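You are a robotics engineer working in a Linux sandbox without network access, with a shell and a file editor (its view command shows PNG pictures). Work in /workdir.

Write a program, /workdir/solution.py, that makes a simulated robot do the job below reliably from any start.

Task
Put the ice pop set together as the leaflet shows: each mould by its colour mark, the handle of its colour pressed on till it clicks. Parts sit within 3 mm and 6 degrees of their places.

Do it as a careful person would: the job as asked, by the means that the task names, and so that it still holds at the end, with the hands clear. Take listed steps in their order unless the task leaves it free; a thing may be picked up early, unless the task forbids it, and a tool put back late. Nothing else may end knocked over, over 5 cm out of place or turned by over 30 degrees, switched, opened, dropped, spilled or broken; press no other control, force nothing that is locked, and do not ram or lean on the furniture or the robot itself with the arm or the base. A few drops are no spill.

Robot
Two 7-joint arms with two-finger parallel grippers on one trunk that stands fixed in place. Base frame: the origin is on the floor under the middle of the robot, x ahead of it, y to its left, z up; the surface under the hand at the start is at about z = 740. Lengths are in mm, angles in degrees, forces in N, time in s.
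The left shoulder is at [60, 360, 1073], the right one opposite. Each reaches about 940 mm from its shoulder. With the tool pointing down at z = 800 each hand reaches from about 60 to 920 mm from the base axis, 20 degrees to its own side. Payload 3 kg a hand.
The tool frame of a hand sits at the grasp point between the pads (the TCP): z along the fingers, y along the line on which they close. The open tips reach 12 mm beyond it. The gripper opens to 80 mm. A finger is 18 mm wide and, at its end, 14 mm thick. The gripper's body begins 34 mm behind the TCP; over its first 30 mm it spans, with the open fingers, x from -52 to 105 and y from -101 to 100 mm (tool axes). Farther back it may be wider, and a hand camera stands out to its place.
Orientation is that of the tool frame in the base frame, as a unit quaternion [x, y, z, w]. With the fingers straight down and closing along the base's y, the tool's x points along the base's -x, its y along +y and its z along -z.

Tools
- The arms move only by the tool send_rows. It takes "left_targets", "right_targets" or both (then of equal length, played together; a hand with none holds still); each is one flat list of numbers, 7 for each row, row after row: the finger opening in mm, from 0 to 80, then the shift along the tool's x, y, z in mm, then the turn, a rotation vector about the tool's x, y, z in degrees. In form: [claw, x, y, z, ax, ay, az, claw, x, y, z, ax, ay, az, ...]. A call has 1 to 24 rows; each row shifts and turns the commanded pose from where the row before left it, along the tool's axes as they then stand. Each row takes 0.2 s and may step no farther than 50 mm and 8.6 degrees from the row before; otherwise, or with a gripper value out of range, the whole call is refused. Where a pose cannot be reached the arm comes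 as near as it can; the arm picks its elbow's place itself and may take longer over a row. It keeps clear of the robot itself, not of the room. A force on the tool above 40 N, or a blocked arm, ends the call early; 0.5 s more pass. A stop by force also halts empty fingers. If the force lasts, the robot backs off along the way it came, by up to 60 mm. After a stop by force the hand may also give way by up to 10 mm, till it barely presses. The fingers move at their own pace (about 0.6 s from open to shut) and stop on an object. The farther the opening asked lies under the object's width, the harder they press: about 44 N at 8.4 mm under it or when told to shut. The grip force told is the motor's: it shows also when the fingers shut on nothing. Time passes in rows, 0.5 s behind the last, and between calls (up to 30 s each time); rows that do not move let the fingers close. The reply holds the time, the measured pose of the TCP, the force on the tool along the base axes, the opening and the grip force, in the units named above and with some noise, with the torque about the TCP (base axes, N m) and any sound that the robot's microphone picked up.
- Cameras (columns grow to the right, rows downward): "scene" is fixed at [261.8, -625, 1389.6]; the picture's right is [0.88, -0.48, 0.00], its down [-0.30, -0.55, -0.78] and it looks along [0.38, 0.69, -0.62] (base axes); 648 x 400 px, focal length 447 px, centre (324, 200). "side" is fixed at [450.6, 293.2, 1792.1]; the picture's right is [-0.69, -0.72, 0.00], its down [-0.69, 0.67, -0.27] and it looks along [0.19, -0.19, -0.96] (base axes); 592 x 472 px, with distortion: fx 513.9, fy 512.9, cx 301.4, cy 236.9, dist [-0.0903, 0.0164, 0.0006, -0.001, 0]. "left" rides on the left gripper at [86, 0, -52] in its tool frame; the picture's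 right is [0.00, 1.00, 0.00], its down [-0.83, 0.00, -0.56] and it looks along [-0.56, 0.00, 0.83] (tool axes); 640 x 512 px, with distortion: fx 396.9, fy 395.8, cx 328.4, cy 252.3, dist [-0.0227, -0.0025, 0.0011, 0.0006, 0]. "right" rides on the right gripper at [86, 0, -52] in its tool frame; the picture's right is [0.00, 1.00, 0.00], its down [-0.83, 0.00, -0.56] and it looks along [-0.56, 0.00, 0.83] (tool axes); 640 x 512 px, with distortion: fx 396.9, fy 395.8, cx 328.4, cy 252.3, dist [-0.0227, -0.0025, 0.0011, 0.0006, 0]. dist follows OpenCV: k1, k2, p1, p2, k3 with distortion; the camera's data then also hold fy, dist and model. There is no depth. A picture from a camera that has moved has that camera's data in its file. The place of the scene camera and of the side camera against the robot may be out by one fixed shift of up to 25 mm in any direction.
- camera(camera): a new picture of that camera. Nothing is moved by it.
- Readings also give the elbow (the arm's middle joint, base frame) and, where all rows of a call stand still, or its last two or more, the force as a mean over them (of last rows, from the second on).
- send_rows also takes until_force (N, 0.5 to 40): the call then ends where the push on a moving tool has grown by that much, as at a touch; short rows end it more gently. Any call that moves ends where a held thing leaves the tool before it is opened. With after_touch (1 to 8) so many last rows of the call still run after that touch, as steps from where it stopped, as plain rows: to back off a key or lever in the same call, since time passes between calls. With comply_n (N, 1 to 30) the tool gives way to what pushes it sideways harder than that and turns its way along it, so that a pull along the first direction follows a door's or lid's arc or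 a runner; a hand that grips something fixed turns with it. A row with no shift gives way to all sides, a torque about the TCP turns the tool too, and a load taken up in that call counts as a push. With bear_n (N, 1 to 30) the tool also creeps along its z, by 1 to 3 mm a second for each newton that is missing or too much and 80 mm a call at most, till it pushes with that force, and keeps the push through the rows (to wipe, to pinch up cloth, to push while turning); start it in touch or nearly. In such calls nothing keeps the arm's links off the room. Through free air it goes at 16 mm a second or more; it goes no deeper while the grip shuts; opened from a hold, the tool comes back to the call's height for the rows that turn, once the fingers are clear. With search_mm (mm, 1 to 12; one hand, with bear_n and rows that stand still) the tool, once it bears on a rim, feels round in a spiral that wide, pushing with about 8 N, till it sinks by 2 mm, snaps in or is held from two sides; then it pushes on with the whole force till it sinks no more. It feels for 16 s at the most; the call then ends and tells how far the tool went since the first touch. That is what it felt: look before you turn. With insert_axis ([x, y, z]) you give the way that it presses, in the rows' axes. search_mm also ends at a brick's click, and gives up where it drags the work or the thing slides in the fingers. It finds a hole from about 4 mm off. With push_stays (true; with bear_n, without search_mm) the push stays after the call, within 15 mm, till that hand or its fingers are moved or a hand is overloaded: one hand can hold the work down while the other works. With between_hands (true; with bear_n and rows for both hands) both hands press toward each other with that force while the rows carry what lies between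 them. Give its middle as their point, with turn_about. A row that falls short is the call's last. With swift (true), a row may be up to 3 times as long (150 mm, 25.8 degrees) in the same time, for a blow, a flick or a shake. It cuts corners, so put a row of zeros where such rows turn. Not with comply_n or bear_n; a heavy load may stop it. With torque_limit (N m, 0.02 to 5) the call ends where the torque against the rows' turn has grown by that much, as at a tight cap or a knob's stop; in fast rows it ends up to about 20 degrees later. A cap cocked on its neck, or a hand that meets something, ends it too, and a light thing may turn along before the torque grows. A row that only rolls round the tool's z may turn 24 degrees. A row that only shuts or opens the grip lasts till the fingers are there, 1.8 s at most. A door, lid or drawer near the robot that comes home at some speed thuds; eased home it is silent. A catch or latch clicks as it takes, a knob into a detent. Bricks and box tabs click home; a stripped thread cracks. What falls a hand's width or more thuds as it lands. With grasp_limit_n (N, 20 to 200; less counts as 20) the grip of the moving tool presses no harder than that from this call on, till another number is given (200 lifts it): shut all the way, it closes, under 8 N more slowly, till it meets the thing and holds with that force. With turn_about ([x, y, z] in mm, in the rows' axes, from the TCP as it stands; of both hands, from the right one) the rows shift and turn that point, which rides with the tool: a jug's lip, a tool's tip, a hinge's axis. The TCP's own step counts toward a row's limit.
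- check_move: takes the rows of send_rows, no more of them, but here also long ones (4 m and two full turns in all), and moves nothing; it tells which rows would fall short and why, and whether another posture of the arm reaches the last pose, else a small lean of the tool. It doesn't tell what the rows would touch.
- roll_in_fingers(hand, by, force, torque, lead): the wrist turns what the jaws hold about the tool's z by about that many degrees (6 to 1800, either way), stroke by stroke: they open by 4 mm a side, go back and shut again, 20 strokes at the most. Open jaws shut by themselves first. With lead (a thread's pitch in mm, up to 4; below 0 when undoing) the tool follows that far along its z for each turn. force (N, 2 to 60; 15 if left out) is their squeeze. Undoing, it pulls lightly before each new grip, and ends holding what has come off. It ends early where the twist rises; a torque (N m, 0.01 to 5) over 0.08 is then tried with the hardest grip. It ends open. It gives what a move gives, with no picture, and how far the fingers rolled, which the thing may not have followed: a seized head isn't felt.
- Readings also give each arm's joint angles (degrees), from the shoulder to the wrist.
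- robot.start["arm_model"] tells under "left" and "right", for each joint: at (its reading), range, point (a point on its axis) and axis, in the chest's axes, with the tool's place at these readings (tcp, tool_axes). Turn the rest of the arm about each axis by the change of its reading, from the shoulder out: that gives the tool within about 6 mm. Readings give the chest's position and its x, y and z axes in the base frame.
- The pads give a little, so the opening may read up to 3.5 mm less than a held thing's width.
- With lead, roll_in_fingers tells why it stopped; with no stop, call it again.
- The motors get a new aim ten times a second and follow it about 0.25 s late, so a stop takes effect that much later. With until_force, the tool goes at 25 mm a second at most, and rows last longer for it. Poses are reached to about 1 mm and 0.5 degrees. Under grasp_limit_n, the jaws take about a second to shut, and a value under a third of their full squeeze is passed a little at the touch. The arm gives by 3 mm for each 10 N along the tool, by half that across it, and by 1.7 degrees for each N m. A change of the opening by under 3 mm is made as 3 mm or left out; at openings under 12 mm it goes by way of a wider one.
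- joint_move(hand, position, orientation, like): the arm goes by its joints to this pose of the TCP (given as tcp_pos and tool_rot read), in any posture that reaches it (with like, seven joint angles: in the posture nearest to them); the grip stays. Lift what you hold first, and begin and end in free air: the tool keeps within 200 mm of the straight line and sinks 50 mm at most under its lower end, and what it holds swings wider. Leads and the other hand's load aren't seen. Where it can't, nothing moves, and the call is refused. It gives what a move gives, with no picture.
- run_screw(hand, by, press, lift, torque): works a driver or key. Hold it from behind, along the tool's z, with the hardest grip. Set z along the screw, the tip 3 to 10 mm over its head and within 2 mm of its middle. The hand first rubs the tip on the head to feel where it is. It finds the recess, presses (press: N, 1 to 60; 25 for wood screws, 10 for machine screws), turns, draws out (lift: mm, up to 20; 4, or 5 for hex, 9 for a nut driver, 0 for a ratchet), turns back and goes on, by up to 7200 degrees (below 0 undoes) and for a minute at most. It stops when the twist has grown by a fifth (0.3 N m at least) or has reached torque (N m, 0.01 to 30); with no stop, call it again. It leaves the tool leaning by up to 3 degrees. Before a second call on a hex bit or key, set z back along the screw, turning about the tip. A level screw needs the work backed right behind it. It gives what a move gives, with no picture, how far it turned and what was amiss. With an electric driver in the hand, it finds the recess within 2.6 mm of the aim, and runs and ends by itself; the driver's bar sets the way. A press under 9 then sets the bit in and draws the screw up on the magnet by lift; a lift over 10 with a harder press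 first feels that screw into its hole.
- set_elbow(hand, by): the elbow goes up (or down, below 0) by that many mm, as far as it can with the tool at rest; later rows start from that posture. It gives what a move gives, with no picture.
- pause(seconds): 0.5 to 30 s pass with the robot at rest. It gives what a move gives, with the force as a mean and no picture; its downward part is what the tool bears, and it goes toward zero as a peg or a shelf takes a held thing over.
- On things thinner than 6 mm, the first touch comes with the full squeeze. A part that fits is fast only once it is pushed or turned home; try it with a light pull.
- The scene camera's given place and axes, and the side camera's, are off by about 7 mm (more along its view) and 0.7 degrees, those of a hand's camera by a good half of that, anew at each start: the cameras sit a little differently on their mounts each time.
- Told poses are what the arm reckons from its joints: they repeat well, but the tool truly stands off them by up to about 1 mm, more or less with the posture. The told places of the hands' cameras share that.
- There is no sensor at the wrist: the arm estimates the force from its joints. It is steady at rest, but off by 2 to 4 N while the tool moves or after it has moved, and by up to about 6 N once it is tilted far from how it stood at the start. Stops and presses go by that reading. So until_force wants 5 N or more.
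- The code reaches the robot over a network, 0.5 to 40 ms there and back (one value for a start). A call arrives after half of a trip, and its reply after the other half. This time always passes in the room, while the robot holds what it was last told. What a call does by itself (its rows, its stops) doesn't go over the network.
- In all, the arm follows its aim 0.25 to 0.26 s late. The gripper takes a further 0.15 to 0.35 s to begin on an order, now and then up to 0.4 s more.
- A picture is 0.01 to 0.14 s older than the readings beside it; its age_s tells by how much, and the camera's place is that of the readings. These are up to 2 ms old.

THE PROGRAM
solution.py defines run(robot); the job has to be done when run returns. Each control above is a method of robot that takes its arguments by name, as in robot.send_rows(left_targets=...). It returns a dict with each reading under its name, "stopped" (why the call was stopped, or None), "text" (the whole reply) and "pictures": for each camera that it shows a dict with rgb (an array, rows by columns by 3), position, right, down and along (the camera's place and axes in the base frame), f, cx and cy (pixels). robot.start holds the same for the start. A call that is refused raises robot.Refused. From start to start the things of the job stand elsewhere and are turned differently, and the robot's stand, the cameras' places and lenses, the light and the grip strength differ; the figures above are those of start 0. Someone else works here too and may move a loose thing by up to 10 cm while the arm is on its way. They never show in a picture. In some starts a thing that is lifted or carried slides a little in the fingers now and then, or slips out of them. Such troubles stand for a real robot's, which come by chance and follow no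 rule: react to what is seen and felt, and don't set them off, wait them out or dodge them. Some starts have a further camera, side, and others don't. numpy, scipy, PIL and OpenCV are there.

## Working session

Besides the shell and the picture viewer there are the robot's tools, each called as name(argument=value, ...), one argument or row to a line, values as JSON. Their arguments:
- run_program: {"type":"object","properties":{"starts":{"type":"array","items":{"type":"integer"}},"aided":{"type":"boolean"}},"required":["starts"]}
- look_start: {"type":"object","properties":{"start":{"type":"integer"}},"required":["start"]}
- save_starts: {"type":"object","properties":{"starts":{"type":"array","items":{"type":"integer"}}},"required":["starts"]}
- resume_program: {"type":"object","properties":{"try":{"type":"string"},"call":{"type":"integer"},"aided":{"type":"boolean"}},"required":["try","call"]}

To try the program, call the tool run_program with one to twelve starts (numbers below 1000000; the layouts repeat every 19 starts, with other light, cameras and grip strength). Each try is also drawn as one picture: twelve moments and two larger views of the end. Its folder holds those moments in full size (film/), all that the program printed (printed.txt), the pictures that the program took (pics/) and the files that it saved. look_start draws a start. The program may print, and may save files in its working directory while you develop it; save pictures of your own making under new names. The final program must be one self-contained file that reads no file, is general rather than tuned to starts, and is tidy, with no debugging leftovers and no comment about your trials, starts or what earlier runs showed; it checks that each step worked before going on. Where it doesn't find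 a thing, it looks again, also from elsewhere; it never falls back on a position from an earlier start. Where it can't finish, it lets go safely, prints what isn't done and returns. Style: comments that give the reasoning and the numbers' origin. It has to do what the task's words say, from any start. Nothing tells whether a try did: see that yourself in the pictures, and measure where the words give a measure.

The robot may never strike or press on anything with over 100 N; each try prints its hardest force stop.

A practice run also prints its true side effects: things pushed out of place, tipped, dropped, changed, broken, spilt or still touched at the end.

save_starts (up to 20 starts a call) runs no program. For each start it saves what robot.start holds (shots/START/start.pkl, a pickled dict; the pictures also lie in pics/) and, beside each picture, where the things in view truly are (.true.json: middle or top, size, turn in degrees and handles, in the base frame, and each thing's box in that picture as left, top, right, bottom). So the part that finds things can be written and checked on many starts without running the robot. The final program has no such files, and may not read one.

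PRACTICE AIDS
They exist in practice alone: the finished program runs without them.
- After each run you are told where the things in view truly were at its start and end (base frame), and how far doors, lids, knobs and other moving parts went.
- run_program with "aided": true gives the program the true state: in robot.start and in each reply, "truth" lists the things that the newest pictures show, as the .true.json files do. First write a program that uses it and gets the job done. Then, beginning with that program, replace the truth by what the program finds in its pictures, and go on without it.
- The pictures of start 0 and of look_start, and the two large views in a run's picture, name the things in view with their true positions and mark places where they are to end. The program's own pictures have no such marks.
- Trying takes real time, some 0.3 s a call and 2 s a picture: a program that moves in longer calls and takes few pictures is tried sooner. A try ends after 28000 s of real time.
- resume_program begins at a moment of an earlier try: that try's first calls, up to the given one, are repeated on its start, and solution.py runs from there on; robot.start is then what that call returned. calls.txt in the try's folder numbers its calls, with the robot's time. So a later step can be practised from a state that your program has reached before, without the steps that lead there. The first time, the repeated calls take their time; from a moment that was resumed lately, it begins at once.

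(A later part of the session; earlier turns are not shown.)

```bash
cd /workdir && cat src/d_arm.py src/e_hand.py src/f_world.py
```

```text
# ---------------------------------------------------------------------------------------------
# Arms
# ---------------------------------------------------------------------------------------------

class Kinematics:
    """One arm's joints, from the robot's own arm model."""

    # An easy posture with the elbow up and the tool down, and how much straying from it counts.
    EASY = np.array([10., 15, 0, 110, 0, 55, -10])
    STRAY = np.array([.7, .5, 1.1, .5, .8, .7, .35]) / 90

    def __init__(self, start, side):
        model = start['arm_model'][side]
        chest = frame(start['chest axes'], start['chest position'])
        self.at = np.array(model['at'])
        self.low, self.high = np.transpose(model['range'])
        self.points = moved(chest, np.array(model['point']))
        self.axes = unit(np.array(model['axis']) @ chest[:3, :3].T)
        self.tool = chest @ frame(model['tool_axes'], model['tcp'])
        self.crosses = np.cross(np.eye(3), self.axes[:, None])
        # Boxes round the upper arm, the forearm, the housing at its end and the wrist, each with
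        # the number of the joint that carries it.
        shoulder, elbow, wrist = self.points[[1, 3, 5]]
        upper = frame([np.cross(self.axes[3], self.axes[2]), self.axes[3], self.axes[2]], shoulder)
        upper_length = (inv(upper) @ np.r_[elbow, 1])[2]
        along = self.axes[4] * np.sign(self.axes[4] @ (wrist - elbow))
        fore = frame([np.cross(self.axes[5], along), self.axes[5], along], wrist)
        out = unit(np.cross(self.axes[5], self.tool[:3, 2]))
        out *= np.sign(out @ (self.points[6] - wrist))
        last = frame([out, np.cross(self.tool[:3, 2], out), self.tool[:3, 2]], wrist)
        self.bodies = np.array([upper @ box(-70, 70, -70, 70, 0, upper_length), shift(*elbow) @ slab(150, 150, -75, 75),
                                fore @ box(-60, 60, -60, 60, -384, -150), fore @ box(-55, 55, -120, 120, -200, 55),
                                last @ box(-50, 135, -55, 55, -80, 55)])
        self.carriers = [2, 2, 4, 4, 5]

    def links(self, joints):
        """How each link has moved from the model's posture (postures x 7 x 4 x 4)."""
        angle = np.radians(joints - self.at)[..., None, None]
        turned = np.eye(3) + np.sin(angle) * self.crosses + (1 - np.cos(angle)) * (self.crosses @ self.crosses)
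        out = np.zeros(joints.shape + (4, 4))
        out[..., :3, :3], out[..., 3, 3] = turned, 1
        out[..., :3, 3] = self.points - (turned @ self.points[..., None])[..., 0]
        for joint in range(1, 7):
            out[:, joint] = out[:, joint - 1] @ out[:, joint]
        return out

    def tools(self, joints):
        return self.links(joints)[:, 6] @ self.tool

    def boxes(self, joints, load):
        """Boxes of the arm in each posture, followed by those of `load` (given in the tool frame)."""
        links = self.links(joints)
        return np.concatenate([links[:, self.carriers] @ self.bodies, links[:, 6:] @ self.tool @ load], 1)

    def strain(self, joints):
        """How awkward each posture is: far from the easy one, near a stop or nearly stretched out."""
        room = np.minimum(joints - self.low, self.high - joints)
        return ((((joints - self.EASY) * self.STRAY) ** 2).sum(-1) + (np.maximum(0, 1 - room / 25) ** 2).sum(-1) * 2
                + np.maximum(0, 1 - (joints[..., 3] - 35) / 25) ** 2)

    def solve(self, targets, seeds, ease=.25, rounds=36):
        """Postures for the targets by damped least squares, and whether each got there."""
        # 8 degrees are kept from every stop, and the elbow stays 12 short of straight (at 27).
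        low, high = self.low + 8, self.high - 8
        low[3] = 39
        joints = np.clip(seeds, low, high)
        for count in range(rounds + 1):
            links = self.links(joints)
            tools = links[:, 6] @ self.tool
            # A degree of turn counts like 3.5 mm of shift: the tool is about 200 mm from the wrist.
            error = np.c_[targets[:, :3, 3] - tools[:, :3, 3], untwist(targets @ inv(tools))[:, 3:] * 3.5]
            if count == rounds:
                return joints, norm(error, axis=1) < 1.5
            axes = (links[..., :3, :3] @ self.axes[..., None])[..., 0]
            points = (links[..., :3, :3] @ self.points[..., None])[..., 0] + links[..., :3, 3]
            rates = np.concatenate([np.cross(axes, tools[:, None, :3, 3] - points) * np.pi / 180, axes * 3.5], -1)
            # The spare joint eases the posture, except in the last rounds.
            wish = ((self.EASY - joints) * (self.STRAY * 90) ** 2 + 2 * np.maximum(0, low + 17 - joints)
                    - 2 * np.maximum(0, joints - high + 17)) * (ease if count < rounds - 6 else 0)
            for _ in range(2):
                rest = error - (wish[:, None] @ rates)[:, 0]
                gain = np.linalg.solve(np.swapaxes(rates, 1, 2) @ rates + .1 * np.eye(6), rest[..., None])
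                step = wish + (rates @ gain)[..., 0]
                stuck = ((joints <= low) & (step < 0)) | ((joints >= high) & (step > 0))
                if not stuck.any():
                    break
                rates, wish = rates * ~stuck[..., None], wish * ~stuck
            step /= np.maximum(1, np.abs(step).max(1, keepdims=True) / 25)
            joints = np.clip(joints + step, low, high)

    def postures(self, targets, near):
        """Several postures for each target (targets x 6 x 7) and their strain (inf: not reached)."""
        seeds = np.array([near] + [self.EASY + [0, 0, 0, 0, bend, 0, roll] for bend, roll in
                                   ((0, 70), (0, -130), (90, -110), (-90, 60), (130, 20))])
        joints, reached = self.solve(np.repeat(targets, len(seeds), 0), np.tile(seeds, (len(targets), 1)))
        strain = np.where(reached, self.strain(joints), np.inf)
        return joints.reshape(-1, len(seeds), 7), strain.reshape(-1, len(seeds))



class Trouble(Exception):
    """A step did not work as planned; the job looks again and tries anew."""


# The arm's force reading is off by up to 6 N, so this is about the least that surely is a touch.
TOUCH = 9.


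class Hand:
    """One arm with its gripper and camera: readings, moves, and what it holds."""

    def __init__(self, robot, readings, world, side):
        self.robot, self.readings, self.world, self.side = robot, readings, world, side
        self.arm, self.camera = Kinematics(robot.start, side), Camera()
        self.other = None
        self.aim = self.pose          # the commanded pose, from which the next rows start
        self.order = 80.              # the opening last asked for
        self.part = None
        self.grasp = None             # pose of the tool in the frame of the held part
        self.outward = 1 if side == 'left' else -1
        # It waits high over its own end of the table.
        self.home = shift(450, 420 * self.outward, 1060) @ turn(y=180)
        self.home_posture = self.arm.solve(self.home[None], self.arm.EASY[None])[0][0]

    pose = property(lambda self: frame(Rotation.from_quat(self.read('tool_rot')).as_matrix().T, self.read('tcp_pos')))
    joints = property(lambda self: self.read('joint angles'))
    opening = property(lambda self: float(self.read('gripper_width')))
    part_pose = property(lambda self: self.pose @ inv(self.grasp))

    def read(self, name):
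        return np.array(self.readings[f'{self.side}_{name}'], float)

    def call(self, control, **arguments):
        try:
            reply = getattr(self.robot, control)(**arguments)
        except self.robot.Refused as refusal:
            raise Trouble(f'the {self.side} arm refused {control}: {refusal}')
        self.readings.update(reply)
        return reply

    def photo(self):
        """Take a picture and let the world model check itself against it."""
        picture = self.call('camera', camera=self.side)['pictures'][self.side]
        other = self.other
        robot = np.concatenate([self.pose @ gripper(self.opening)[:2 * len(FINGER)],
                                other.arm.boxes(other.joints[None], gripper(other.opening))[0]])
        view = View(picture, self.camera, robot, [(hand.part, hand.part_pose) for hand in (self, other) if hand.part])
        self.world.add(view)
        return view

    def load(self):
        """Boxes of the gripper and of what it holds, in the tool frame."""
        own = gripper(self.opening)
        return np.concatenate([own, inv(self.grasp) @ self.part.shape.boxes]) if self.part else own

    def obstacles(self, without=None):
        """What a plan for this hand must avoid: the things, and the other arm at its waiting place."""
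        other = self.other
        return np.concatenate([self.world.boxes(without), other.arm.boxes(other.home_posture[None], other.load())[0]])

    def check_hold(self):
        """Jaws that have shut to under 1.2 mm hold nothing: the thinnest piece, the stick, is 3 mm."""
        if self.part and self.opening < 1.2:
            part, near, self.part = self.part, self.part_pose[:3, 3], None
            self.world.forget(part, near)
            raise Trouble(f'the {part} slipped out of the {self.side} hand')

    def rows(self, target, step):
        """Rows along the straight line from the commanded pose to the target."""
        six = untwist(inv(self.aim) @ target)
        count = int(max(1, np.ceil(norm(six[:3]) / step), np.ceil(norm(six[3:]) / 7)))
        spin = six[3:] / count
        return [[self.order, *(six[:3] / count) @ turn(*spin * k)[:3, :3], *spin] for k in range(count)]

    def still(self, count):
        return [[self.order, 0, 0, 0, 0, 0, 0]] * count

    def send(self, rows, **options):
        return self.call('send_rows', **{self.side + '_targets': [float(v) for row in rows for v in row]}, **options)

    def line(self, target, step=15., **options):
        """Go straight to the target and come to rest. Returns the reply; it tells of a stop."""
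        rows = self.rows(target, step) + self.still(0 if options else 2)
        for first in range(0, len(rows), 24):
            reply = self.send(rows[first:first + 24], **options)
            if reply['stopped']:
                break
        self.aim = self.pose if reply['stopped'] else target
        if reply['stopped'] and self.part:
            self.send(self.still(4))
        self.check_hold()
        return reply

    def creep(self, target):
        """Go straight to the target, ready to stop at a touch. Returns whether it got there."""
        reply = self.line(target, step=5., until_force=TOUCH)
        distance, angle = apart(self.pose, target)
        return not reply['stopped'] and distance < 2.5 and angle < 2

    def jaws(self, opening):
        if opening != self.order:
            self.order = float(opening)
            self.send(self.still(1))

    def options(self, path, around):
        """For tool paths (stops x paths x 4 x 4): the best posture at the first stop from which the arm
        can follow the path with its links clear, and its cost (inf: there is none)."""
        joints, cost = self.arm.postures(path[0], self.joints)
        which, seed = np.nonzero(np.isfinite(cost))
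        now, strain = joints[which, seed], cost[which, seed]
        for targets in path if len(which) else []:
            later, reached = self.arm.solve(targets[which], now, ease=0, rounds=7)
            free = clearance(self.arm.boxes(later, GRIPPER[:0]), around, 8) >= 8
            smooth = np.abs(later - now).max(1) < 40
            now, strain = later, np.where(reached & free & smooth, np.maximum(strain, self.arm.strain(later)), np.inf)
        cost[which, seed] = .3 * strain + np.abs(joints[which, seed] - self.joints).max(1) / 1000
        return joints[np.arange(len(cost)), cost.argmin(1)], cost.min(1)

    def route(self, goal):
        """Postures that lead to the goal posture without touching anything, or None."""
        start, load, other = self.joints, self.load(), self.other
        around = np.concatenate([self.world.boxes(), other.arm.boxes(other.joints[None], other.load())[0]])
        ends = np.array([start, goal])
        room = clearance(self.arm.boxes(ends, load), around) - 1.5

        def is_clear(*route):
            # Keep 20 mm clear; near the two ends, nearly as much as there is room there.
            for first, last in zip(route, route[1:]):
                postures = np.linspace(first, last, int(np.abs(last - first).max() / 1.5) + 2)
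                margin = np.minimum(20, (room + .4 * np.abs(postures[:, None] - ends).max(-1)).min(1))
                if (clearance(self.arm.boxes(postures, load), around, 20) < margin).any():
                    return False
            return True

        if is_clear(start, goal):
            return [goal]
        # Detours: at each end a step up, back or outwards, and in between a high posture.
        away = np.array([-40, 60 * self.outward, 0])
        asides = []
        for posture, tool in zip(ends, self.arm.tools(ends)):
            targets = np.array([shift(z=50) @ tool, shift(z=120) @ tool, shift(z=220) @ tool, tool @ shift(z=-70),
                                tool @ shift(z=-150), shift(z=100) @ tool @ shift(z=-70), shift(-90, 0, 60) @ tool,
                                shift(*away + [0, 0, 120]) @ tool, shift(*away * 2 + [0, 0, 200]) @ tool])
            found, reached = self.arm.solve(targets, np.tile(posture, (len(targets), 1)), ease=0)
            asides.append([[]] + [[one] for one in found[reached] if is_clear(posture, one)])
        high = np.array([[-10, -15, 0, 125, 0, 70, 0], [-35, -10, 0, 120, 0, 70, 0], [35, -10, 0, 120, 0, 70, 0]], float)
        high[:, 6] = (start[6] + goal[6]) / 2
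        routes = [[start] + first + middle + last + [goal] for middle in [[]] + [[one] for one in high]
                  for first in asides[0] for last in asides[1]]
        routes.sort(key=lambda route: np.abs(np.diff(route, axis=0)).max(1).sum() + 5 * len(route))
        return next((route[1:] for route in routes if is_clear(*route)), None)

    def travel(self, target, posture):
        """Go through free air to the target pose."""
        route = self.route(posture)
        if route is None:
            raise Trouble(f'the {self.side} arm has no free way')
        # Short legs keep the robot's own path close to the one that was checked.
        stops = []
        for start, end in zip([self.joints] + route, route):
            stops.extend(np.linspace(start, end, int(np.abs(end - start).max() / 60) + 2)[1:])
        for stop, tool in zip(stops, [*self.arm.tools(np.array(stops))[:-1], target]):
            reply = self.call('joint_move', hand=self.side, position=tool[:3, 3].tolist(), like=stop.tolist(),
                              orientation=Rotation.from_matrix(tool[:3, :3]).as_quat().tolist())
            self.aim = self.pose if reply['stopped'] else tool
            if reply['stopped']:
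                self.send(self.still(4))
                self.check_hold()
                raise Trouble(f'the {self.side} arm was stopped: {reply["stopped"]}')
            self.check_hold()
        # The arm needs some 0.3 s to settle, and a picture may be 0.14 s old.
        self.send(self.still(1))
        self.check_hold()

    def park(self):
        if np.abs(self.joints - self.home_posture).max() > 10:
            self.travel(self.home, self.home_posture)


# ---------------------------------------------------------------------------------------------
# The model of the table
# ---------------------------------------------------------------------------------------------

class Part:
    """A mould or a handle."""

    def __init__(self, colour, shape):
        self.colour, self.shape = colour, shape
        self.pose = None         # where it rests; None while it is held or lost
        self.near = None         # where to look for it first
        self.doubted = False     # a picture has not shown it at its pose
        self.since = 0           # number of the first view that still shows it as it is
        self.clicked = False
        self.done = False
        self.failures = []       # (step, hand, grasp) of what did not work

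    def __str__(self):
        return f'{self.colour} {self.shape.name}'

    def penalty(self, step, hand, grasps):
        """Extra cost for grasps like those with which this step has failed."""
        cost = np.zeros(len(grasps))
        for failed_step, failed_hand, grasp in self.failures:
            if (failed_step, failed_hand) == (step, hand):
                distance, angle = apart(grasp, grasps)
                cost += np.maximum(0, 1 - distance / 40 - angle / 60)
        return cost


class World:
    """Where everything is, as far as the pictures have told."""

    def __init__(self):
        self.parts = [Part(colour, shape) for shape in (MOULD, HANDLE) for colour in COLOURS]
        self.stand = self.drainer = self.leaflet = self.holes = None
        self.tray = np.zeros((0, 4, 4))
        # Until it has been seen, the arms keep out of all the room that the set may fill.
        self.unseen = [box(450, 900, -600, 700, TABLE, TABLE + 120), box(840, 1100, -280, 350, TABLE, TABLE + 270)]
        self.views, self.count = [], 0

    def fixtures(self):
        return np.concatenate([ROOM[:0]] + [pose @ boxes for pose, boxes in (
            (self.stand, STAND), (self.drainer, DRAINER), (self.leaflet, LEAFLET)) if pose is not None])

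    def boxes(self, without=None):
        parts = [part.pose @ part.shape.boxes for part in self.parts if part.pose is not None and part is not without]
        return np.concatenate([ROOM, np.reshape(self.unseen, (-1, 4, 4)), self.fixtures(), self.tray] + parts)

    def seat(self, part):
        return self.stand @ shift(*self.holes[part.colour]) @ shift(z=part.shape.seat)

    def is_seated(self, part):
        """Whether the part is seen within the task's 3 mm and 6 degrees, plus 1.5 mm for the error of sight."""
        distance, angle = apart(part.pose, self.seat(part) @ np.array([turn(), turn(z=180)]))
        return distance[0] < 4.5 and angle.min() < 6

    def set_stand(self, stand):
        self.stand = stand
        for part in self.parts:
            if part.done:
                part.pose = self.seat(part)

    def rest(self, part, pose):
        """Note where a part has been seen; a handle is done only if it has clicked, too."""
        part.pose, part.near, part.doubted = pose, pose[:3, 3], False
        part.done = self.is_seated(part) and (part.shape is MOULD or part.clicked)
        if part.done:
            part.pose = self.seat(part)

    def forget(self, part, near):
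        part.pose, part.near, part.doubted, part.since, part.done = None, near, False, self.count, False

    def doubt(self, part):
        """The newest view has not shown the part at its pose; older ones no longer count for it."""
        part.doubted, part.since = True, self.count - 1

    def places(self, view):
        """(part, pose) of all that is known to be there in a view."""
        return [(part, part.pose) for part in self.parts if part.pose is not None] + list(view.loads)

    def sight(self, view, part, slack=1., searching=False):
        """A view prepared for a part. A search must not take the leaflet's prints for it."""
        others = [(other, pose) for other, pose in self.places(view) if other is not part]
        twins = [(other.shape.pieces, pose) for other, pose in others if other.colour == part.colour]
        twins.append(([MARK_PIECES[norm(HOLES - self.holes[part.colour], axis=1).argmin()]], self.stand))
        if searching:
            twins.append(([moved(LEAFLET[0], CUBE)], self.leaflet))
        blockers = np.concatenate([view.robot, self.fixtures()] + [pose @ other.shape.boxes for other, pose in others])
        return Sight(view, part.colour, blockers, twins, slack)

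    def add(self, view):
        """Keep a new view, and doubt each part of which it misses much."""
        view.number, self.count = self.count, self.count + 1
        self.views = self.views[-15:] + [view]
        for part in self.parts:
            if part.pose is not None and not part.doubted and view.inside(view.project(part.pose[None, :3, 3]))[0]:
                shown, missing, _ = self.sight(view, part).overlap(part.shape, part.pose)
                if missing > max(250, .6 * shown):
                    self.doubt(part)

    def locate(self, part):
        """Seek a part in the views that count for it. Returns a place worth a closer look, if it is not sure."""
        views = [view for view in self.views if view.number >= part.since]
        if len(views) < 2:
            return None
        pose, score = None, 0
        if part.pose is not None:
            showing = [view for view in views if view.inside(view.project(part.pose[None, :3, 3]))[0]]
            if len(showing) >= 2:
                pose, score = best_fit(part.shape, [part.pose], [self.sight(view, part) for view in showing])
        if score < GOOD_FIT:
            found = search(part.shape, [self.sight(view, part, searching=True) for view in views])
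            pose, score = max((pose, score), found, key=lambda fit: fit[1])
        if score > FAIR_FIT:
            self.rest(part, pose)
        return pose[:3, 3] if .2 < score <= FAIR_FIT else None

    def fit_stand(self, views, stand, reach=8.):
        """Fit the stand, with what is seated in it, to the views. Returns its pose and the share that fits."""
        seated = [part for part in self.parts if part.done]
        pieces = MARK_PIECES + [moved(inv(self.stand) @ part.pose, piece) for part in seated for piece in part.shape.pieces]
        sights = []
        for view in views:
            others = [(part, pose) for part, pose in self.places(view) if part not in seated]
            blockers = np.concatenate([view.robot, stand @ shift(z=-.3) @ STAND] + [pose @ part.shape.boxes for part, pose in others])
            sights.append(Sight(view, 'any', blockers, [(part.shape.pieces, pose) for part, pose in others], slack=.5))
        return refine(pieces, stand, sights, reach, ON_TABLE)

    def fit_drainer(self, views, drainer):
        blockers = np.concatenate([self.stand @ STAND, drainer @ DRAINER[1:]])
        sights = [Sight(view, 'teal', np.concatenate([view.robot, blockers])) for view in views]
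        return refine(FOOT_PIECES, drainer, sights, 10, ON_TABLE)

    def lay_tray(self):
        """The tray is a low slab under the moulds: its rim is 26 mm beyond them at the most."""
        poses = np.array([part.pose for part in self.parts if part.shape is MOULD and part.pose is not None and not part.done])
        if len(poses):
            way = np.median(poses[:, :2, 2], 0)
            place = flat(0, 0, np.degrees(np.arctan2(way[1], way[0])))
            points = moved(inv(place) @ poses, MOULD.points).reshape(-1, 3)
            low, high = points.min(0) - 28, points.max(0) + 28
            self.tray = (place @ box(low[0], high[0], low[1], high[1], 0, TRAY_HEIGHT))[None]
```

```bash
cd /workdir && cat src/g_plan.py
```

```text
# ---------------------------------------------------------------------------------------------
# Planning. A cost of 1 is about the risk of one hand-over; inf means that it cannot be done.
# ---------------------------------------------------------------------------------------------

TURNS = twist(np.c_[np.zeros((2000, 3)), Rotation.random(2000, random_state=0).as_rotvec(degrees=True)])
# The hands meet low over the free front of the table, so that a part that slips stays on it.
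MEETING_SPOTS = np.array([[x, y, z] for x in (460, 530) for y in (-130, 0, 130) for z in (860, 920, 980, 1040)], float)
# The jaws open 4 mm a side to let go of a seated part: its neighbours are near.
RELEASE = 8.


def swept(tools, load, around, ways):
    """Least gap of a load (one, or one for each tool pose) at the tool poses moved by each of the ways."""
    room = np.full(len(tools), 10.)
    load = np.broadcast_to(load, (len(tools),) + load.shape[-3:])
    for way in ways:
        open_ = room > 0
        room[open_] = np.minimum(room[open_], clearance(way(tools[open_])[:, None] @ load[open_], around, 10))
    return room


BACKWARDS = [lambda tools, by=by: tools @ shift(z=-by) for by in (0, 15, 35, STANDOFF)]
UPWARDS = [lambda tools, by=by: shift(z=by) @ tools for by in (0, 20, 50, 90)]


def plan_placing(hand, part, grasps, widths):
    """For each grasp: the cost of placing the part with it, the part's pose on the stand when it is
    let go, and the arm's posture above that."""
    world, shape = hand.world, part.shape
    around = hand.obstacles(without=part)
    gaps, halves = np.transpose(list(itertools.product(shape.gaps, (0, 180))))
    releases = np.array([shift(z=gap) @ world.seat(part) @ turn(z=half) for gap, half in zip(gaps, halves)])
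    release, grasp = np.nonzero(np.ones((len(releases), 1)) * (grasps[:, 2, 2] < .3) * (grasps[:, 2, 3] > 15))
    tools = releases[release] @ grasps[grasp]
    room = swept(tools, gripper(widths, widths + RELEASE)[grasp], around, UPWARDS)
    free = room > 2
    release, grasp, tools, room = release[free], grasp[free], tools[free], room[free]
    costs, postures = np.full((len(releases), len(grasps)), np.inf), np.zeros((len(releases), len(grasps), 7))
    if free.any():
        hovers = twist(np.outer(shape.hover - gaps[release], [0, 0, 1, 0, 0, 0])) @ tools
        postures[release, grasp], cost = hand.options([hovers, tools], around)
        # A mould should slide as little as may be; a handle is best pressed along the fingers.
        lean = np.degrees(np.arccos(np.clip(-tools[:, 2, 2], -1, 1)))
        cost += (gaps[release] - shape.gaps[0]) / 25 if shape is MOULD else (lean / 55) ** 2
        costs[release, grasp] = cost + .6 * np.maximum(0, 1 - room / 6)
    best = costs.argmin(0)
    return (costs.min(0) + part.penalty('place', hand, grasps), inv(world.stand) @ releases[best],
            postures[best, np.arange(len(grasps))])


def passing_costs(shape, grasps, widths):
    """Cost of a hand-over from each of these grasps to each plain grasp of the other hand."""
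    givers = grasps[:, None] @ gripper(widths, widths + PLAY)
    takers = shape.grasps[shape.grasps.plain]
    # With the tools less than 70 degrees apart the wrists would meet; 120 suits both arms.
    angles = np.degrees(np.arccos(np.clip(grasps[:, :3, 2] @ takers.pose[:, :3, 2].T, -1, 1)))
    costs = np.where(angles > 70, 1 + takers.cost + np.abs(angles - 120) / 200, np.inf)
    for column, taker in zip(costs.T, takers):
        some = np.isfinite(column)
        room = clearance(givers[some], taker.pose @ gripper(taker.width, taker.width + PLAY), 10)
        column[some] += np.where(room > 3, .5 * (1 - room / 10), np.inf)
    return costs


@functools.cache
def listed_passing_costs(shape):
    return passing_costs(shape, shape.grasps.pose, shape.grasps.width)


def prospects(hands, part):
    """For each hand and listed grasp: the cost of getting the part into place from there, with up
    to three hand-overs."""
    grasps = part.shape.grasps
    placing = {hand: plan_placing(hand, part, grasps.pose, grasps.width)[0] for hand in hands}
    costs = placing
    for _ in range(3):
        taking = {hand: (costs[hand] + part.penalty('take', hand, grasps.pose))[grasps.plain] for hand in hands}
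        costs = {hand: np.minimum(placing[hand], (listed_passing_costs(part.shape) + taking[hand.other]).min(1))
                 for hand in hands}
    return costs


def way_out(part, tool, width, around):
    """The best two shifts that take a gripped part out of its place, and their cost: straight up,
    or first along the part, along the fingers or sideways, as from under the drainer's top."""
    sideways = [[reach * np.cos(angle), reach * np.sin(angle), 5] for reach in (25, 60) for angle in np.arange(12) * np.pi / 6]
    firsts = np.array([[0, 0, 55], *np.outer([55, -55], part.pose[:3, 2]), -55 * tool[:3, 2]] + sideways)
    lasts = firsts * [1, 1, 0] + [0, 0, 95]
    shares = np.array([.05, .12, .25, .4, .6, .8, 1])[:, None, None]
    stops = np.concatenate([shares * firsts, firsts + shares * (lasts - firsts)])
    shifts = twist(np.concatenate([stops, 0 * stops], -1)).reshape(-1, 1, 4, 4)
    boxes = part.pose @ part.shape.boxes
    # The part touches what it rests on, and may seem to overlap it by the error of sight.
    part_room = clearance(shifts @ boxes, around, 6) - min(0, clearance(boxes[None], around)[0])
    room = np.minimum(part_room + 1, clearance(shifts @ tool @ gripper(width), around, 6)).reshape(len(stops), -1)
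    costs = 1.5 * np.maximum(0, 1 - room / 6).mean(0) + np.maximum(0, 1 - room.min(0)) + norm(firsts[:, :2], axis=1) / 300
    best = costs.argmin()
    return [shift(*firsts[best]), shift(*lasts[best])], costs[best] if room.min(0)[best] > -2 else np.inf


def pick_obstacles(hand, part):
    """A mould may lie on the tray even if that has been moved, so the fingers stay above a rim's height."""
    around = hand.obstacles(without=part)
    floor = flat(*part.pose[:2, 3], 0) @ slab(170, 170, 0, TRAY_HEIGHT)
    return np.concatenate([around, floor[None]]) if part.shape is MOULD else around


def plan_pick(hands, part):
    """The hand, grasp and way out with the least cost up to the part's place, or None.

    Next to the drainer the wide palm may need the tool skewed; the part then turns square to the pads.
    """
    listed, later = part.shape.grasps, prospects(hands, part)
    index, skew = np.transpose(list(itertools.product(range(len(listed)), range(-32, 33, 8))))
    back = twist(np.outer(listed.back[index], [0, 0, 1, 0, 0, 0]))
    grasps = listed.pose[index] @ back @ twist(np.outer(skew, [0, 0, 0, 1, 0, 0])) @ inv(back)
    widths, tools = listed.width[index], part.pose @ grasps
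    openings = widths + PLAY + .4 * np.abs(skew)
    choices = []
    for hand in hands:
        around = pick_obstacles(hand, part)
        cost = listed.cost[index] + np.abs(skew) / 20 + later[hand][index] + part.penalty('pick', hand, grasps)
        some = np.flatnonzero(np.isfinite(cost) & (tools[:, 2, 2] < -.2))
        some = some[swept(grasps[some], gripper(openings[some]), part.shape.boxes, BACKWARDS) > 1]
        room = swept(tools[some], gripper(widths[some], openings[some]), around, BACKWARDS)
        cost[some] += np.where(room > .3, 2 * np.maximum(0, 1 - room / 6) ** 2, np.inf)
        some = some[np.isfinite(cost[some])]
        if len(some):
            postures, strain = hand.options([tools[some] @ shift(z=-STANDOFF), tools[some], shift(z=95) @ tools[some]], around)
            choices += [(total, hand, k, posture) for total, k, posture in zip(cost[some] + strain, some, postures)]
    best, least = None, np.inf
    for cost, hand, k, posture in sorted(choices, key=lambda choice: choice[0])[:60]:
        if cost < least:
            shifts, extra = way_out(part, tools[k], widths[k], hand.obstacles(without=part))
            if cost + extra < least:
                least = cost + extra
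                best = SimpleNamespace(hand=hand, grasp=grasps[k], square=listed.pose[index[k]], width=widths[k],
                                       opening=openings[k], posture=posture, way_out=shifts, cost=least)
    return best


def plan_meeting(giver, take):
    """Where the hands can meet for the other one's grasp `take`: the part's pose and both postures, or None."""
    taker, around, back = giver.other, giver.world.boxes(), shift(z=-STANDOFF)
    giving, taking = gripper(giver.opening, giver.opening + PLAY), gripper(take.width, take.width + PLAY)
    if min(swept(giver.grasp[None], giving, take.pose @ taking, BACKWARDS),
           swept(take.pose[None], taking, giver.grasp @ giving, BACKWARDS)) < 3:
        return None
    # Each hand is at ease pointing forward, down and toward the other.
    ease = sum((TURNS @ grasp)[:, :3, 2] @ unit(np.array([.3, -.75 * hand.outward, -.6]))
               for hand, grasp in ((giver, giver.grasp), (taker, take.pose)))
    turns = TURNS[np.argsort(-ease)[:60]]
    poses = np.array([shift(*spot) @ one for spot in MEETING_SPOTS for one in turns])
    load = np.concatenate([giver.grasp @ giver.load(), giver.grasp @ back @ giving, take.pose @ back @ taking, take.pose @ taking])
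    poses = poses[clearance(poses[:, None] @ load, around) >= 25]
    poses = poses[np.argsort(poses[:, 2, 3], kind='stable')[:600]]
    if not len(poses):
        return None
    holding, first = giver.options([poses @ giver.grasp, poses @ giver.grasp @ back], around)
    coming, second = taker.options([poses @ take.pose @ back, poses @ take.pose], around)
    costs = first + second + (poses[:, 2, 3] - TABLE) / 200
    for k in np.argsort(costs)[:40]:
        if np.isfinite(costs[k]):
            there = taker.arm.solve(poses[k:k + 1] @ take.pose, coming[k:k + 1], ease=0, rounds=7)[0]
            arms = giver.arm.boxes(holding[k:k + 1], giving), taker.arm.boxes(there, taking)
            links = len(giver.arm.bodies)
            if all(clearance(one[:, :links], other[0])[0] > 10 for one, other in (arms, arms[::-1])):
                return SimpleNamespace(pose=poses[k], holding=holding[k], coming=coming[k], take=take)
    return None


def plan_hand_over(giver, limit):
    """The best hand-over that gets the held part into place for less than `limit`, or None."""
    part, taker = giver.part, giver.other
    grasps = part.shape.grasps
    later = prospects((giver, taker), part)[taker] + part.penalty('take', taker, grasps.pose)
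    costs = passing_costs(part.shape, giver.grasp[None], np.array([giver.opening]))[0] + later[grasps.plain]
    meetings = (plan_meeting(giver, grasps[grasps.plain][k]) for k in np.argsort(costs)[:20] if costs[k] < limit)
    return next((meeting for meeting in meetings if meeting), None)


def plan_put_down(hand):
    """A tool pose that lays the held part low on a free place of the table, and the posture above it."""
    tools, load = TURNS[TURNS[:, 2, 2] < -.6], hand.load()
    tools[:, 2, 3] = TABLE + 3 - moved(tools[:, None] @ load, CUBE)[..., 2].min((1, 2))
    tools = tools[np.argsort((tools @ inv(hand.grasp))[:, 2, 3])[:60]]
    tools = np.concatenate([shift(x, y * hand.outward) @ tools for x in (430, 490) for y in (-50, 100, 250)])
    around = hand.obstacles()
    postures, costs = hand.options([shift(z=80) @ tools, tools], around)
    costs += (tools @ inv(hand.grasp))[:, 2, 3] / 20 + np.where(swept(tools, load, around[1:], UPWARDS) >= 10, 0, np.inf)
    if not np.isfinite(costs.min()):
        raise Trouble(f'there is no free place to lay the {hand.part} down')
    return tools[costs.argmin()], postures[costs.argmin()]


LOOKING = np.array([turn(z=yaw) @ turn(y=180 + pitch) @ turn(x=roll)
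                    for yaw in range(-120, 121, 20) for pitch in (-20, 0, 17, 34, 55) for roll in (-30, 0, 30)])


def plan_look(hand, points, distance, earlier, roll):
    """Cost, tool pose and posture for a picture of the points from another side than the earlier
    views; with `roll`, also with the camera turned another way."""
    spot = points.mean(0)
    # The fingers fill the picture's lower corners, so the spot is put a little above the middle.
    cameras = LOOKING @ HAND_CAMERA
    ways = cameras[:, :3, :3] @ unit(np.array([0, -.12, 1]))
    tools = LOOKING.copy()
    tools[:, :3, 3] = spot - ways * distance - cameras[:, :3, 3]
    around = hand.obstacles()
    postures, costs = hand.options([tools], around)
    costs += np.where(clearance(tools[:, None] @ hand.load(), around, 20) >= 20, 0, np.inf)
    costs += np.maximum(0, np.degrees(np.arccos(-ways[:, 2])) - (35 if earlier else 15)) / 15
    fixtures = hand.world.fixtures()
    for k in np.flatnonzero(np.isfinite(costs)):
        origin = spot - ways[k] * distance
        costs[k] += 2 * np.mean(first_hit(origin, points - origin, fixtures) < .97)
    for view in earlier:
        before = unit(spot - view.pose[:3, 3])
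        costs += np.maximum(0, 45 - np.degrees(np.arccos(np.clip(ways @ before, -1, 1)))) / 25
        costs += roll * np.maximum(0, 100 - apart(view.pose, cameras)[1]) / 25
    best = costs.argmin()
    return costs[best], tools[best], postures[best]
```

```bash
cd /workdir && cat src/h_job.py dev/debug.py dev/env.py
```

```text
# ---------------------------------------------------------------------------------------------
# The job
# ---------------------------------------------------------------------------------------------

# From 340 mm a hand camera covers about 500 x 400 mm, so these spots cover the table with overlap.
SWEEP = np.array([[x, y, TABLE + 30] for x in (730, 480) for y in (50, -250, 350, -420, 560)], float)
# A handle clicks on at about 20 N. The harder second push stays under the arm's limit of 40 N.
PUSHES = (27., 34.)


class Job:
    def __init__(self, robot):
        readings, self.world = dict(robot.start), World()
        self.hands = self.left, self.right = [Hand(robot, readings, self.world, side) for side in ('left', 'right')]
        self.left.other, self.right.other = self.right, self.left

    def holder(self, part):
        return next((hand for hand in self.hands if hand.part is part), None)

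    # Looking ---------------------------------------------------------------------------------

    def look_at(self, points, distance, earlier=(), hands=None, roll=False):
        """Take a picture of the points with the hand that does it best, an empty one if it can."""
        plans = [(*plan_look(hand, np.atleast_2d(points), distance, earlier, roll), hand) for hand in hands or self.hands]
        cost, tool, posture, hand = min(plans, key=lambda plan: plan[0] + 3 * bool(plan[3].part))
        if not np.isfinite(cost):
            raise Trouble('no camera gets there')
        hand.other.park()
        if not hand.part:
            hand.jaws(80)
        hand.travel(tool, posture)
        return hand.photo()

    def learn_stand(self, hand):
        """Find the stand with this hand's camera, and from three views of it that camera's mount."""
        world = self.world
        for spot in SWEEP if world.stand is None else [world.stand[:3, 3] + [0, 0, STAND_HEIGHT], *SWEEP]:
            try:
                views = [self.look_at(spot, 380, hands=[hand])]
            except Trouble:
                continue
            stand, share = world.fit_stand(views, spot_stand(views), reach=10)
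            if share < .5:
                continue
            for distance in (290, 310):
                views.append(self.look_at(moved(stand, MARKS), distance, views, [hand], roll=True))
            sights = [Sight(view, 'any', view.robot) for view in views]
            stand = calibrate(hand.camera, world.fit_stand(views, stand, reach=10)[0], sights)
            holes = read_marks(stand, sights)
            if holes and world.fit_stand(views, stand)[1] > .7:
                world.stand, world.holes = stand, holes
                return
        raise Trouble('the stand was not found')

    def learn_drainer(self):
        """Find the drainer, and look at it from the front and from its far end, where handles may hide."""
        world, views = self.world, []
        for spot in SWEEP[[1, 3, 6, 8, 1, 0]]:
            views.append(self.look_at(spot, 360, views, [self.right]))
            drainer, share = world.fit_drainer(views, spot_drainer(world.views, world.stand))
            if share > .4:
                world.drainer = drainer
                for offset in ([-80, 0, 15], [0, -125, 15]):
                    views.append(self.look_at(drainer[:3, 3] + offset, 280, views, [self.right]))
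                world.drainer = world.fit_drainer(views, drainer)[0]
                return
        raise Trouble('the drainer was not found')

    def survey(self):
        """Learn the cameras, the fixtures and the parts. The first picture of each camera is of the stand."""
        world = self.world
        self.learn_stand(self.left)
        views = []
        for _ in range(2):
            views.append(self.look_at(SWEEP[2] + [-40, 50, 0], 350, views, [self.left]))
        self.learn_stand(self.right)
        self.learn_drainer()
        world.leaflet = spot_leaflet(world.views, world.fixtures())
        for part in world.parts:
            part.near = SWEEP[2 if part.shape is MOULD else 1]
            clue = world.locate(part)
            part.near = part.near if clue is None else clue
        for part in world.parts:
            if part.pose is None:
                self.find(part)
        world.lay_tray()
        world.unseen = []

    def find(self, part, thorough=True):
        """Look for a part: where it was last, then wherever a picture hints at it, then all over the table."""
        world, views = self.world, []
        clue = world.locate(part)
        start = part.near if clue is None else clue
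        start = np.r_[start[:2], min(start[2], TABLE + 60)]
        spots = [start] * 3 + thorough * 2 * list(SWEEP[np.argsort(norm(SWEEP - start, axis=1))])
        clues = []
        while spots and (part.pose is None or part.doubted):
            spot = spots.pop(0)
            if part.pose is not None and norm(spot - part.pose[:3, 3]) < 30:
                points = moved(part.pose, part.shape.points[:30])
            else:
                points = spot
            try:
                views.append(self.look_at(points, 300 if len(views) < 3 else 340, views[-3:]))
            except Trouble:
                continue
            clue = world.locate(part)
            if clue is not None and all(norm(clue - other) > 30 for other in clues):
                clues.append(clue)
                spots[:0] = [clue] * 2
        if part.doubted:
            part.pose, part.doubted, part.done = None, False, False

    def look_again(self):
        """Clear up every doubt before an arm goes near anything."""
        for part in self.world.parts:
            if part.doubted:
                self.find(part, thorough=False)

    def measure_grasp(self, hand, views, guesses=()):
        """Find how the held part sits between the pads, where it may have turned or slid."""
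        part, tool = hand.part, hand.pose
        sights = [self.world.sight(view, part, slack=.5) for view in views]
        # The pads keep it centred and square; it can slide along them and swing about their line.
        slid = [twist([x, 0, z, 0, swing, 0]) @ inv(hand.grasp) for x, z, swing in (
            (0, 6, 0), (6, 0, 0), (-6, 0, 0), (0, -6, 0), (0, 0, 20), (0, 0, -20), (0, 0, 45), (0, 0, -45))]
        pose, score = best_fit(part.shape, [tool @ one for one in (inv(hand.grasp), *map(inv, guesses), *slid)], sights,
                               reach=22, spread=(6, 1, 6, 3, 15, 3), pivot=tool)
        if score < FAIR_FIT:
            found = best_fit(part.shape, coarse_poses(part.shape, hand.part_pose[:3, 3], sights), sights, reach=15)
            pose, score = max((pose, score), found, key=lambda fit: fit[1])
        if score < FAIR_FIT:
            raise Trouble(f'the {part} is not seen clearly in the {hand.side} hand')
        hand.grasp = inv(pose) @ tool
        for view in views:
            view.loads = [(part, pose)]

    # Handling --------------------------------------------------------------------------------

    def grip(self, hand, tool, width):
        """Go in from the standoff and shut the jaws; back out again unless they meet the expected width."""
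        start, opening = hand.aim, hand.order
        if hand.creep(tool):
            hand.jaws(0)
            # The pads give by up to 3.5 mm, and a part gripped askew reads a little wider.
            if max(1.2, width - 4.5) < hand.opening < width + 5:
                return True
            hand.jaws(opening)
        hand.line(start)
        return False

    def pick(self, part):
        world = self.world
        plan = plan_pick(self.hands, part)
        if plan is None:
            raise Trouble(f'no hand finds a way to take the {part}')
        hand = plan.hand
        part.failures.append(('pick', hand, plan.grasp))
        hand.other.park()
        hand.jaws(plan.opening)
        hand.travel(part.pose @ plan.grasp @ shift(z=-STANDOFF), plan.posture)
        view = hand.photo()
        pose, score = best_fit(part.shape, [part.pose], [world.sight(view, part, slack=.5)], reach=14, spread=(2, 2, 1.5, 2, 2, 2),
                               pivot=shift(*part.pose[:3, 3]))
        if score < FAIR_FIT or change(pose, part.pose) > 8:
            world.doubt(part)
        if any(other.doubted for other in world.parts):
            part.failures.pop()
            raise Trouble(f'things are not where they were near the {part}')
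        part.pose = pose
        # The closer look may have moved the grasp toward the table: stay back by as much as it takes.
        tools = pose @ plan.grasp @ twist(np.outer(-np.arange(4.), [0, 0, 1, 0, 0, 0]))
        room = swept(tools, gripper(plan.width, plan.opening), pick_obstacles(hand, part), BACKWARDS)
        if room.max() < -.5:
            raise Trouble(f'there is too little room round the {part}')
        gripped = self.grip(hand, tools[np.minimum(room, 2).argmax()], plan.width)
        world.forget(part, pose[:3, 3])
        if not gripped:
            part.pose, part.doubted = pose, True
            raise Trouble(f'the {hand.side} hand missed the {part}')
        hand.part, hand.grasp, part.clicked = part, inv(pose) @ hand.pose, False
        tool = hand.aim
        for way in plan.way_out:
            hand.line(way @ tool, step=10)
        part.failures.pop()
        self.measure_grasp(hand, [hand.photo()], [plan.square])

    def hand_over(self, giver, meeting):
        taker, part, take = giver.other, giver.part, meeting.take
        part.failures.append(('take', taker, take.pose))
        taker.park()
        giver.travel(meeting.pose @ giver.grasp, meeting.holding)
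        taker.jaws(take.width + PLAY)
        taker.travel(meeting.pose @ take.pose @ shift(z=-STANDOFF), meeting.coming)
        giver.check_hold()
        self.measure_grasp(giver, [giver.photo(), taker.photo()])
        pose = giver.part_pose
        room = swept((pose @ take.pose)[None], gripper(take.width, take.width + PLAY), giver.pose @ gripper(giver.opening), BACKWARDS)
        if room[0] < 1 or change(pose, meeting.pose) > 25:
            raise Trouble(f'the {part} has slid in the {giver.side} hand')
        taker.line(pose @ take.pose @ shift(z=-40))
        if not self.grip(taker, pose @ take.pose, take.width):
            raise Trouble(f'the {taker.side} hand missed the {part}')
        taker.part, taker.grasp, giver.part = part, inv(pose) @ taker.pose, None
        giver.jaws(giver.opening + PLAY)
        giver.line(giver.aim @ shift(z=-STANDOFF))
        taker.check_hold()
        part.failures.pop()
        self.measure_grasp(taker, [taker.photo()], [take.pose])

    def press(self, hand, tool):
        """Push the handle down on its mould until it is heard to click; the push is taken off after."""
        for push in PUSHES:
            # The arm gives about 0.55 mm for each N. Short rows keep the stop from coming late.
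            reply = hand.line(shift(z=-22) @ tool, step=1.3, until_force=push)
            if not reply['stopped']:
                hand.line(hand.pose)
            if 'snap' in reply['text']:
                return True
        return False

    def place(self, hand, release, posture):
        world, part = self.world, hand.part
        shape = part.shape
        part.failures.append(('place', hand, hand.grasp))
        hand.other.park()
        above = shift(z=shape.hover - (release[2, 3] - STAND_HEIGHT - shape.seat))
        hand.travel(above @ world.stand @ release @ hand.grasp, posture)
        view = hand.photo()
        self.measure_grasp(hand, [view])
        stand, share = world.fit_stand([view], world.stand)
        if share < .5 or any(other.doubted for other in world.parts):
            part.failures.pop()
            raise Trouble('things are not where they were at the stand')
        world.set_stand(stand)
        tool = stand @ release @ hand.grasp
        if swept(tool[None], gripper(hand.opening, hand.opening + RELEASE), world.boxes(), UPWARDS)[0] < .5:
            part.failures.pop()
            raise Trouble(f'the {part} has slid in the {hand.side} hand')
        hover = above @ tool
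        hand.line(hover)
        if shape is MOULD:
            placed = hand.creep(tool)
        else:
            # At 8 mm above its seat the plug is about to enter the mould.
            part.clicked = placed = hand.creep(shift(z=8) @ tool) and self.press(hand, tool)
        if not placed:
            hand.line(hover)
            raise Trouble(f'the {part} did not go home')
        hand.part = None
        hand.jaws(hand.opening + RELEASE)
        hand.line(hover)
        hand.jaws(80)
        world.forget(part, world.seat(part)[:3, 3])
        part.pose = world.seat(part)
        pose, score = best_fit(shape, [part.pose], [world.sight(hand.photo(), part)], spread=(2, 2, 6, 4, 4, 4))
        if score > FAIR_FIT:
            world.rest(part, pose)
        if not part.done:
            world.doubt(part)
            raise Trouble(f'the {part} is not seen in its place')

    def put_down(self, hand):
        """Lay the held part on a free place of the table."""
        tool, posture = plan_put_down(hand)
        hand.other.park()
        hand.travel(shift(z=80) @ tool, posture)
        hand.creep(tool)
        self.world.forget(hand.part, hand.part_pose[:3, 3])
        hand.part = None
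        hand.jaws(hand.opening + PLAY)
        hand.line(shift(z=80) @ tool)

    # The whole -------------------------------------------------------------------------------

    def step(self, part):
        """Do the next thing that brings the part nearer to its place."""
        self.look_again()
        hand = self.holder(part)
        if hand:
            (cost,), (release,), (posture,) = plan_placing(hand, part, hand.grasp[None], np.array([hand.opening]))
            meeting = plan_hand_over(hand, cost) if cost > 1.5 else None
            if meeting:
                self.hand_over(hand, meeting)
            elif np.isfinite(cost):
                self.place(hand, release, posture)
            else:
                self.put_down(hand)
        elif part.pose is None:
            self.find(part)
            if part.pose is None:
                raise Trouble(f'the {part} was not found')
        elif not part.done:
            self.pick(part)

    def install(self, part):
        for _ in range(14):
            try:
                self.step(part)
            except Trouble as trouble:
                print(f'Trying anew: {trouble}.')
            if part.done:
                return
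        if self.holder(part):
            self.put_down(self.holder(part))

    def work(self):
        world = self.world
        self.survey()
        for part in world.parts:
            mould = world.parts[COLOURS.index(part.colour)]
            if not part.done and (part is mould or mould.done):
                self.install(part)
        for hand in self.hands:
            hand.park()


def run(robot):
    job = Job(robot)
    try:
        job.work()
    except Trouble as trouble:
        print(f'Stopped: {trouble}.')
    missing = [str(part) for part in job.world.parts if not part.done]
    print('Not in place: ' + ', '.join(missing) + '.' if missing else 'All moulds are in and all handles clicked on.')


# ======================= development only =======================
import pickle,time,traceback
np.set_printoptions(suppress=True,precision=1,linewidth=220)
LOG=open('log.txt','w');REC=[];STATE={'clock':0,'n':0,'truth':{},'t0':time.time()}
def log(*a): print('[%4d %6.1f %4.0f]'%(STATE['n'],STATE['clock'],time.time()-STATE['t0']),*a,file=LOG,flush=True)
def _desc(g,w=0): return 'w%.0f p%s lean%.0f'%(w,g[:3,3].round(0),np.degrees(np.arccos(np.clip(-g[2,2],-1,1))))
def _err(part,pose):
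    t=STATE['truth'].get(f'{part.colour} ice pop {part.shape.name}')
    if t is None or pose is None: return ''
    return 'TRUE-err %s tilt %.0f/%d'%(pose[:3,3]-t['centre'],np.degrees(np.arccos(np.clip(pose[2,2],-1,1))),t['tilt'])
class _Spy:
    def __init__(s,r): s.r=r;s.start=r.start;s.Refused=r.Refused;s.note(r.start)
    def note(s,o):
        for t in o.get('truth') or []:
            old=STATE['truth'].get(t['name']);STATE['truth'][t['name']]=t
            if old and 'pop mould' not in t['name'] and 'pop handle' not in t['name'] and norm(np.subtract(old['centre'],t['centre']))>1.5: log('TRUE-moved',t['name'],old['centre'],t['centre'],old['yaw'],t['yaw'])
    def __getattr__(s,n):
        def f(**a):
            STATE['n']+=1
            try: o=getattr(s.r,n)(**a)
            except s.r.Refused as e: REC.append((n,str(e)));log('REFUSED',n,e);raise
            STATE['clock']=o.get('clock',STATE['clock']);s.note(o)
            REC.append((n,{k:({c:{x:y for x,y in p.items() if x!='rgb'} for c,p in v.items()} if k=='pictures' else v) for k,v in o.items()}))
            heard=[l for l in o['text'].splitlines() if 'heard' in l]
            if o['stopped'] or heard: log('   ..',n,[k for k in a if 'targets' in k] or a.get('hand'),'stopped:',o['stopped'],heard,o.get('left_contact_force'),o.get('right_contact_force'))
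            return o
        return f
def _wrap(cls,name,before=None,after=None):
    f=getattr(cls,name) if cls else globals()[name]
    def g(*a,**k):
        if before: before(*a,**k)
        r=f(*a,**k)
        if after: after(r,*a,**k)
        return r
    setattr(cls,name,g) if cls else globals().__setitem__(name,g)
_print=print
def print(*a,**k):
    if 'file' not in k: log('PRINT',*a)
    if 'file' in k or not str(a[0]).startswith('Trying'): _print(*a,**k)
_wrap(None,'best_fit',after=lambda r,sh,g,s,**k: (STATE.__setitem__('fit',r),log('      fit',sh.name,'views',len(s),'score %.2f'%r[1],'moved %.1f'%change(r[0],g[0]) if r[0] is not None else '')))
_wrap(World,'rest',after=lambda r,w,p,T: log('   rest',p,T[:3,3],'done' if p.done else '',_err(p,T),'off seat %s'%untwist(inv(w.seat(p))@T) if norm(w.seat(p)[:3,3]-T[:3,3])<30 else ''))
_wrap(World,'doubt',after=lambda r,w,p: log('   DOUBT',p,_err(p,p.pose)))
_wrap(World,'fit_stand',after=lambda r,w,v,s,**k: log('      stand share %.2f'%r[1],untwist(inv(s)@r[0]),'TRUE-err %s'%(r[0][:2,3]-STATE['truth']['ice pop stand']['centre'][:2]) if 'ice pop stand' in STATE['truth'] else ''))
_wrap(World,'fit_drainer',after=lambda r,w,v,s: log('      drainer share %.2f'%r[1],r[0][:2,3]))
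_wrap(None,'calibrate',after=lambda r,c,*a: log('   camera error',c.error.round(2).tolist()))
_wrap(None,'plan_pick',after=lambda r,h,p: r and log('PICK',p,r.hand.side,_desc(r.square,r.width),'skew %.0f'%apart(r.square,r.grasp)[1],'cost %.1f'%r.cost,'out',r.way_out[0][:3,3]))
_wrap(Job,'hand_over',before=lambda j,g,m: log('HANDOVER',g.part,'to',g.other.side,_desc(m.take.pose,m.take.width),'at',m.pose[:3,3]))
_wrap(Job,'place',before=lambda j,h,r,q: log('PLACE',h.part,h.side,_desc(h.grasp,h.opening),'gap %.0f'%(r[2,3]-70-h.part.shape.seat)))
_wrap(Job,'put_down',before=lambda j,h: log('PUTDOWN',h.part))
_wrap(Job,'find',before=lambda j,p,**k: log('FIND',p,p.near))
_wrap(Job,'grip',after=lambda r,j,h,t,w: log('   grip',r,'opening %.1f of %.0f'%(h.opening,w),'force',h.read('finger_force'),'at',untwist(inv(t)@h.pose),'F',h.read('contact_force')))
_wrap(Job,'press',after=lambda r,j,h,t: log('   press',r,untwist(inv(t)@h.pose)))
_wrap(Job,'measure_grasp',before=lambda j,h,*a: STATE.__setitem__('g',h.grasp),after=lambda r,j,h,*a: log('   grasp',h.side,'change',untwist(inv(h.grasp)@STATE['g']),_err(h.part,h.part_pose)))
_wrap(Hand,'photo',after=lambda r,h: log('      photo',h.side))
_wrap(Hand,'travel',after=lambda r,h,T,q: (np.abs(h.joints-q).max()>8 or apart(h.pose,T)[0]>2) and log('      travel off',h.side,h.joints-q,untwist(inv(T)@h.pose)))
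_run=run
def run(robot):
    try: _run(_Spy(robot))
    except Exception: log(traceback.format_exc());_print(traceback.format_exc()[-600:])
    finally:
        log('END');pickle.dump(({k:v for k,v in robot.start.items() if k!='pictures'},REC),open('rec.pkl','wb'))
import pickle,time,glob,json,sys
exec(''.join(open(f).read() for f in sorted(glob.glob('src/[a-z]_*.py'))))
np.set_printoptions(suppress=True,precision=1,linewidth=180)
def load_survey(f):
    d=pickle.load(open(f,'rb'));cams={s:Camera() for s in('left','right')};V=[]
    for v in d['views']:
        p=dict(v['pic']);p['rgb']=cv2.imdecode(p['rgb'],1);s=v['cam'];rd=v['read']
        tool=frame(Rotation.from_quat(rd[s+'_tool_rot']).as_matrix().T,rd[s+'_tcp_pos'])
        w=View(p,cams[s],tool@gripper(rd[s+"_gripper_width"])[:6]);w.tag=v['tag'];w.side=s;w.tool=tool;V.append(w)
    return V,cams,{k.replace('ice pop ',''):t for k,t in d['truth'].items()},d['start']
def overlay(view,items,s=1):
    im=cv2.resize(view.rgb[...,::-1],None,fx=s,fy=s,interpolation=cv2.INTER_CUBIC)
    for pcs,T in items:
        for p in pcs:
            if moved(inv(view.pose)@T,p)[:,2].min()<20: continue
            uv=(view.project(moved(T,p))+.5)*s-.5
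            cv2.polylines(im,[cv2.convexHull((uv.clip(-3000,3000)*8).astype(np.int32))],True,(255,255,255),1,cv2.LINE_AA,3)
    return im
def bx(B): return [moved(b,CUBE) for b in B]
def grid(ims,cols):
    ims=list(ims)
    while len(ims)%cols: ims.append(np.zeros_like(ims[0]))
    return np.vstack([np.hstack(ims[k:k+cols]) for k in range(0,len(ims),cols)])
def yawof(T): return np.degrees(np.arctan2(T[1,0],T[0,0]))
```

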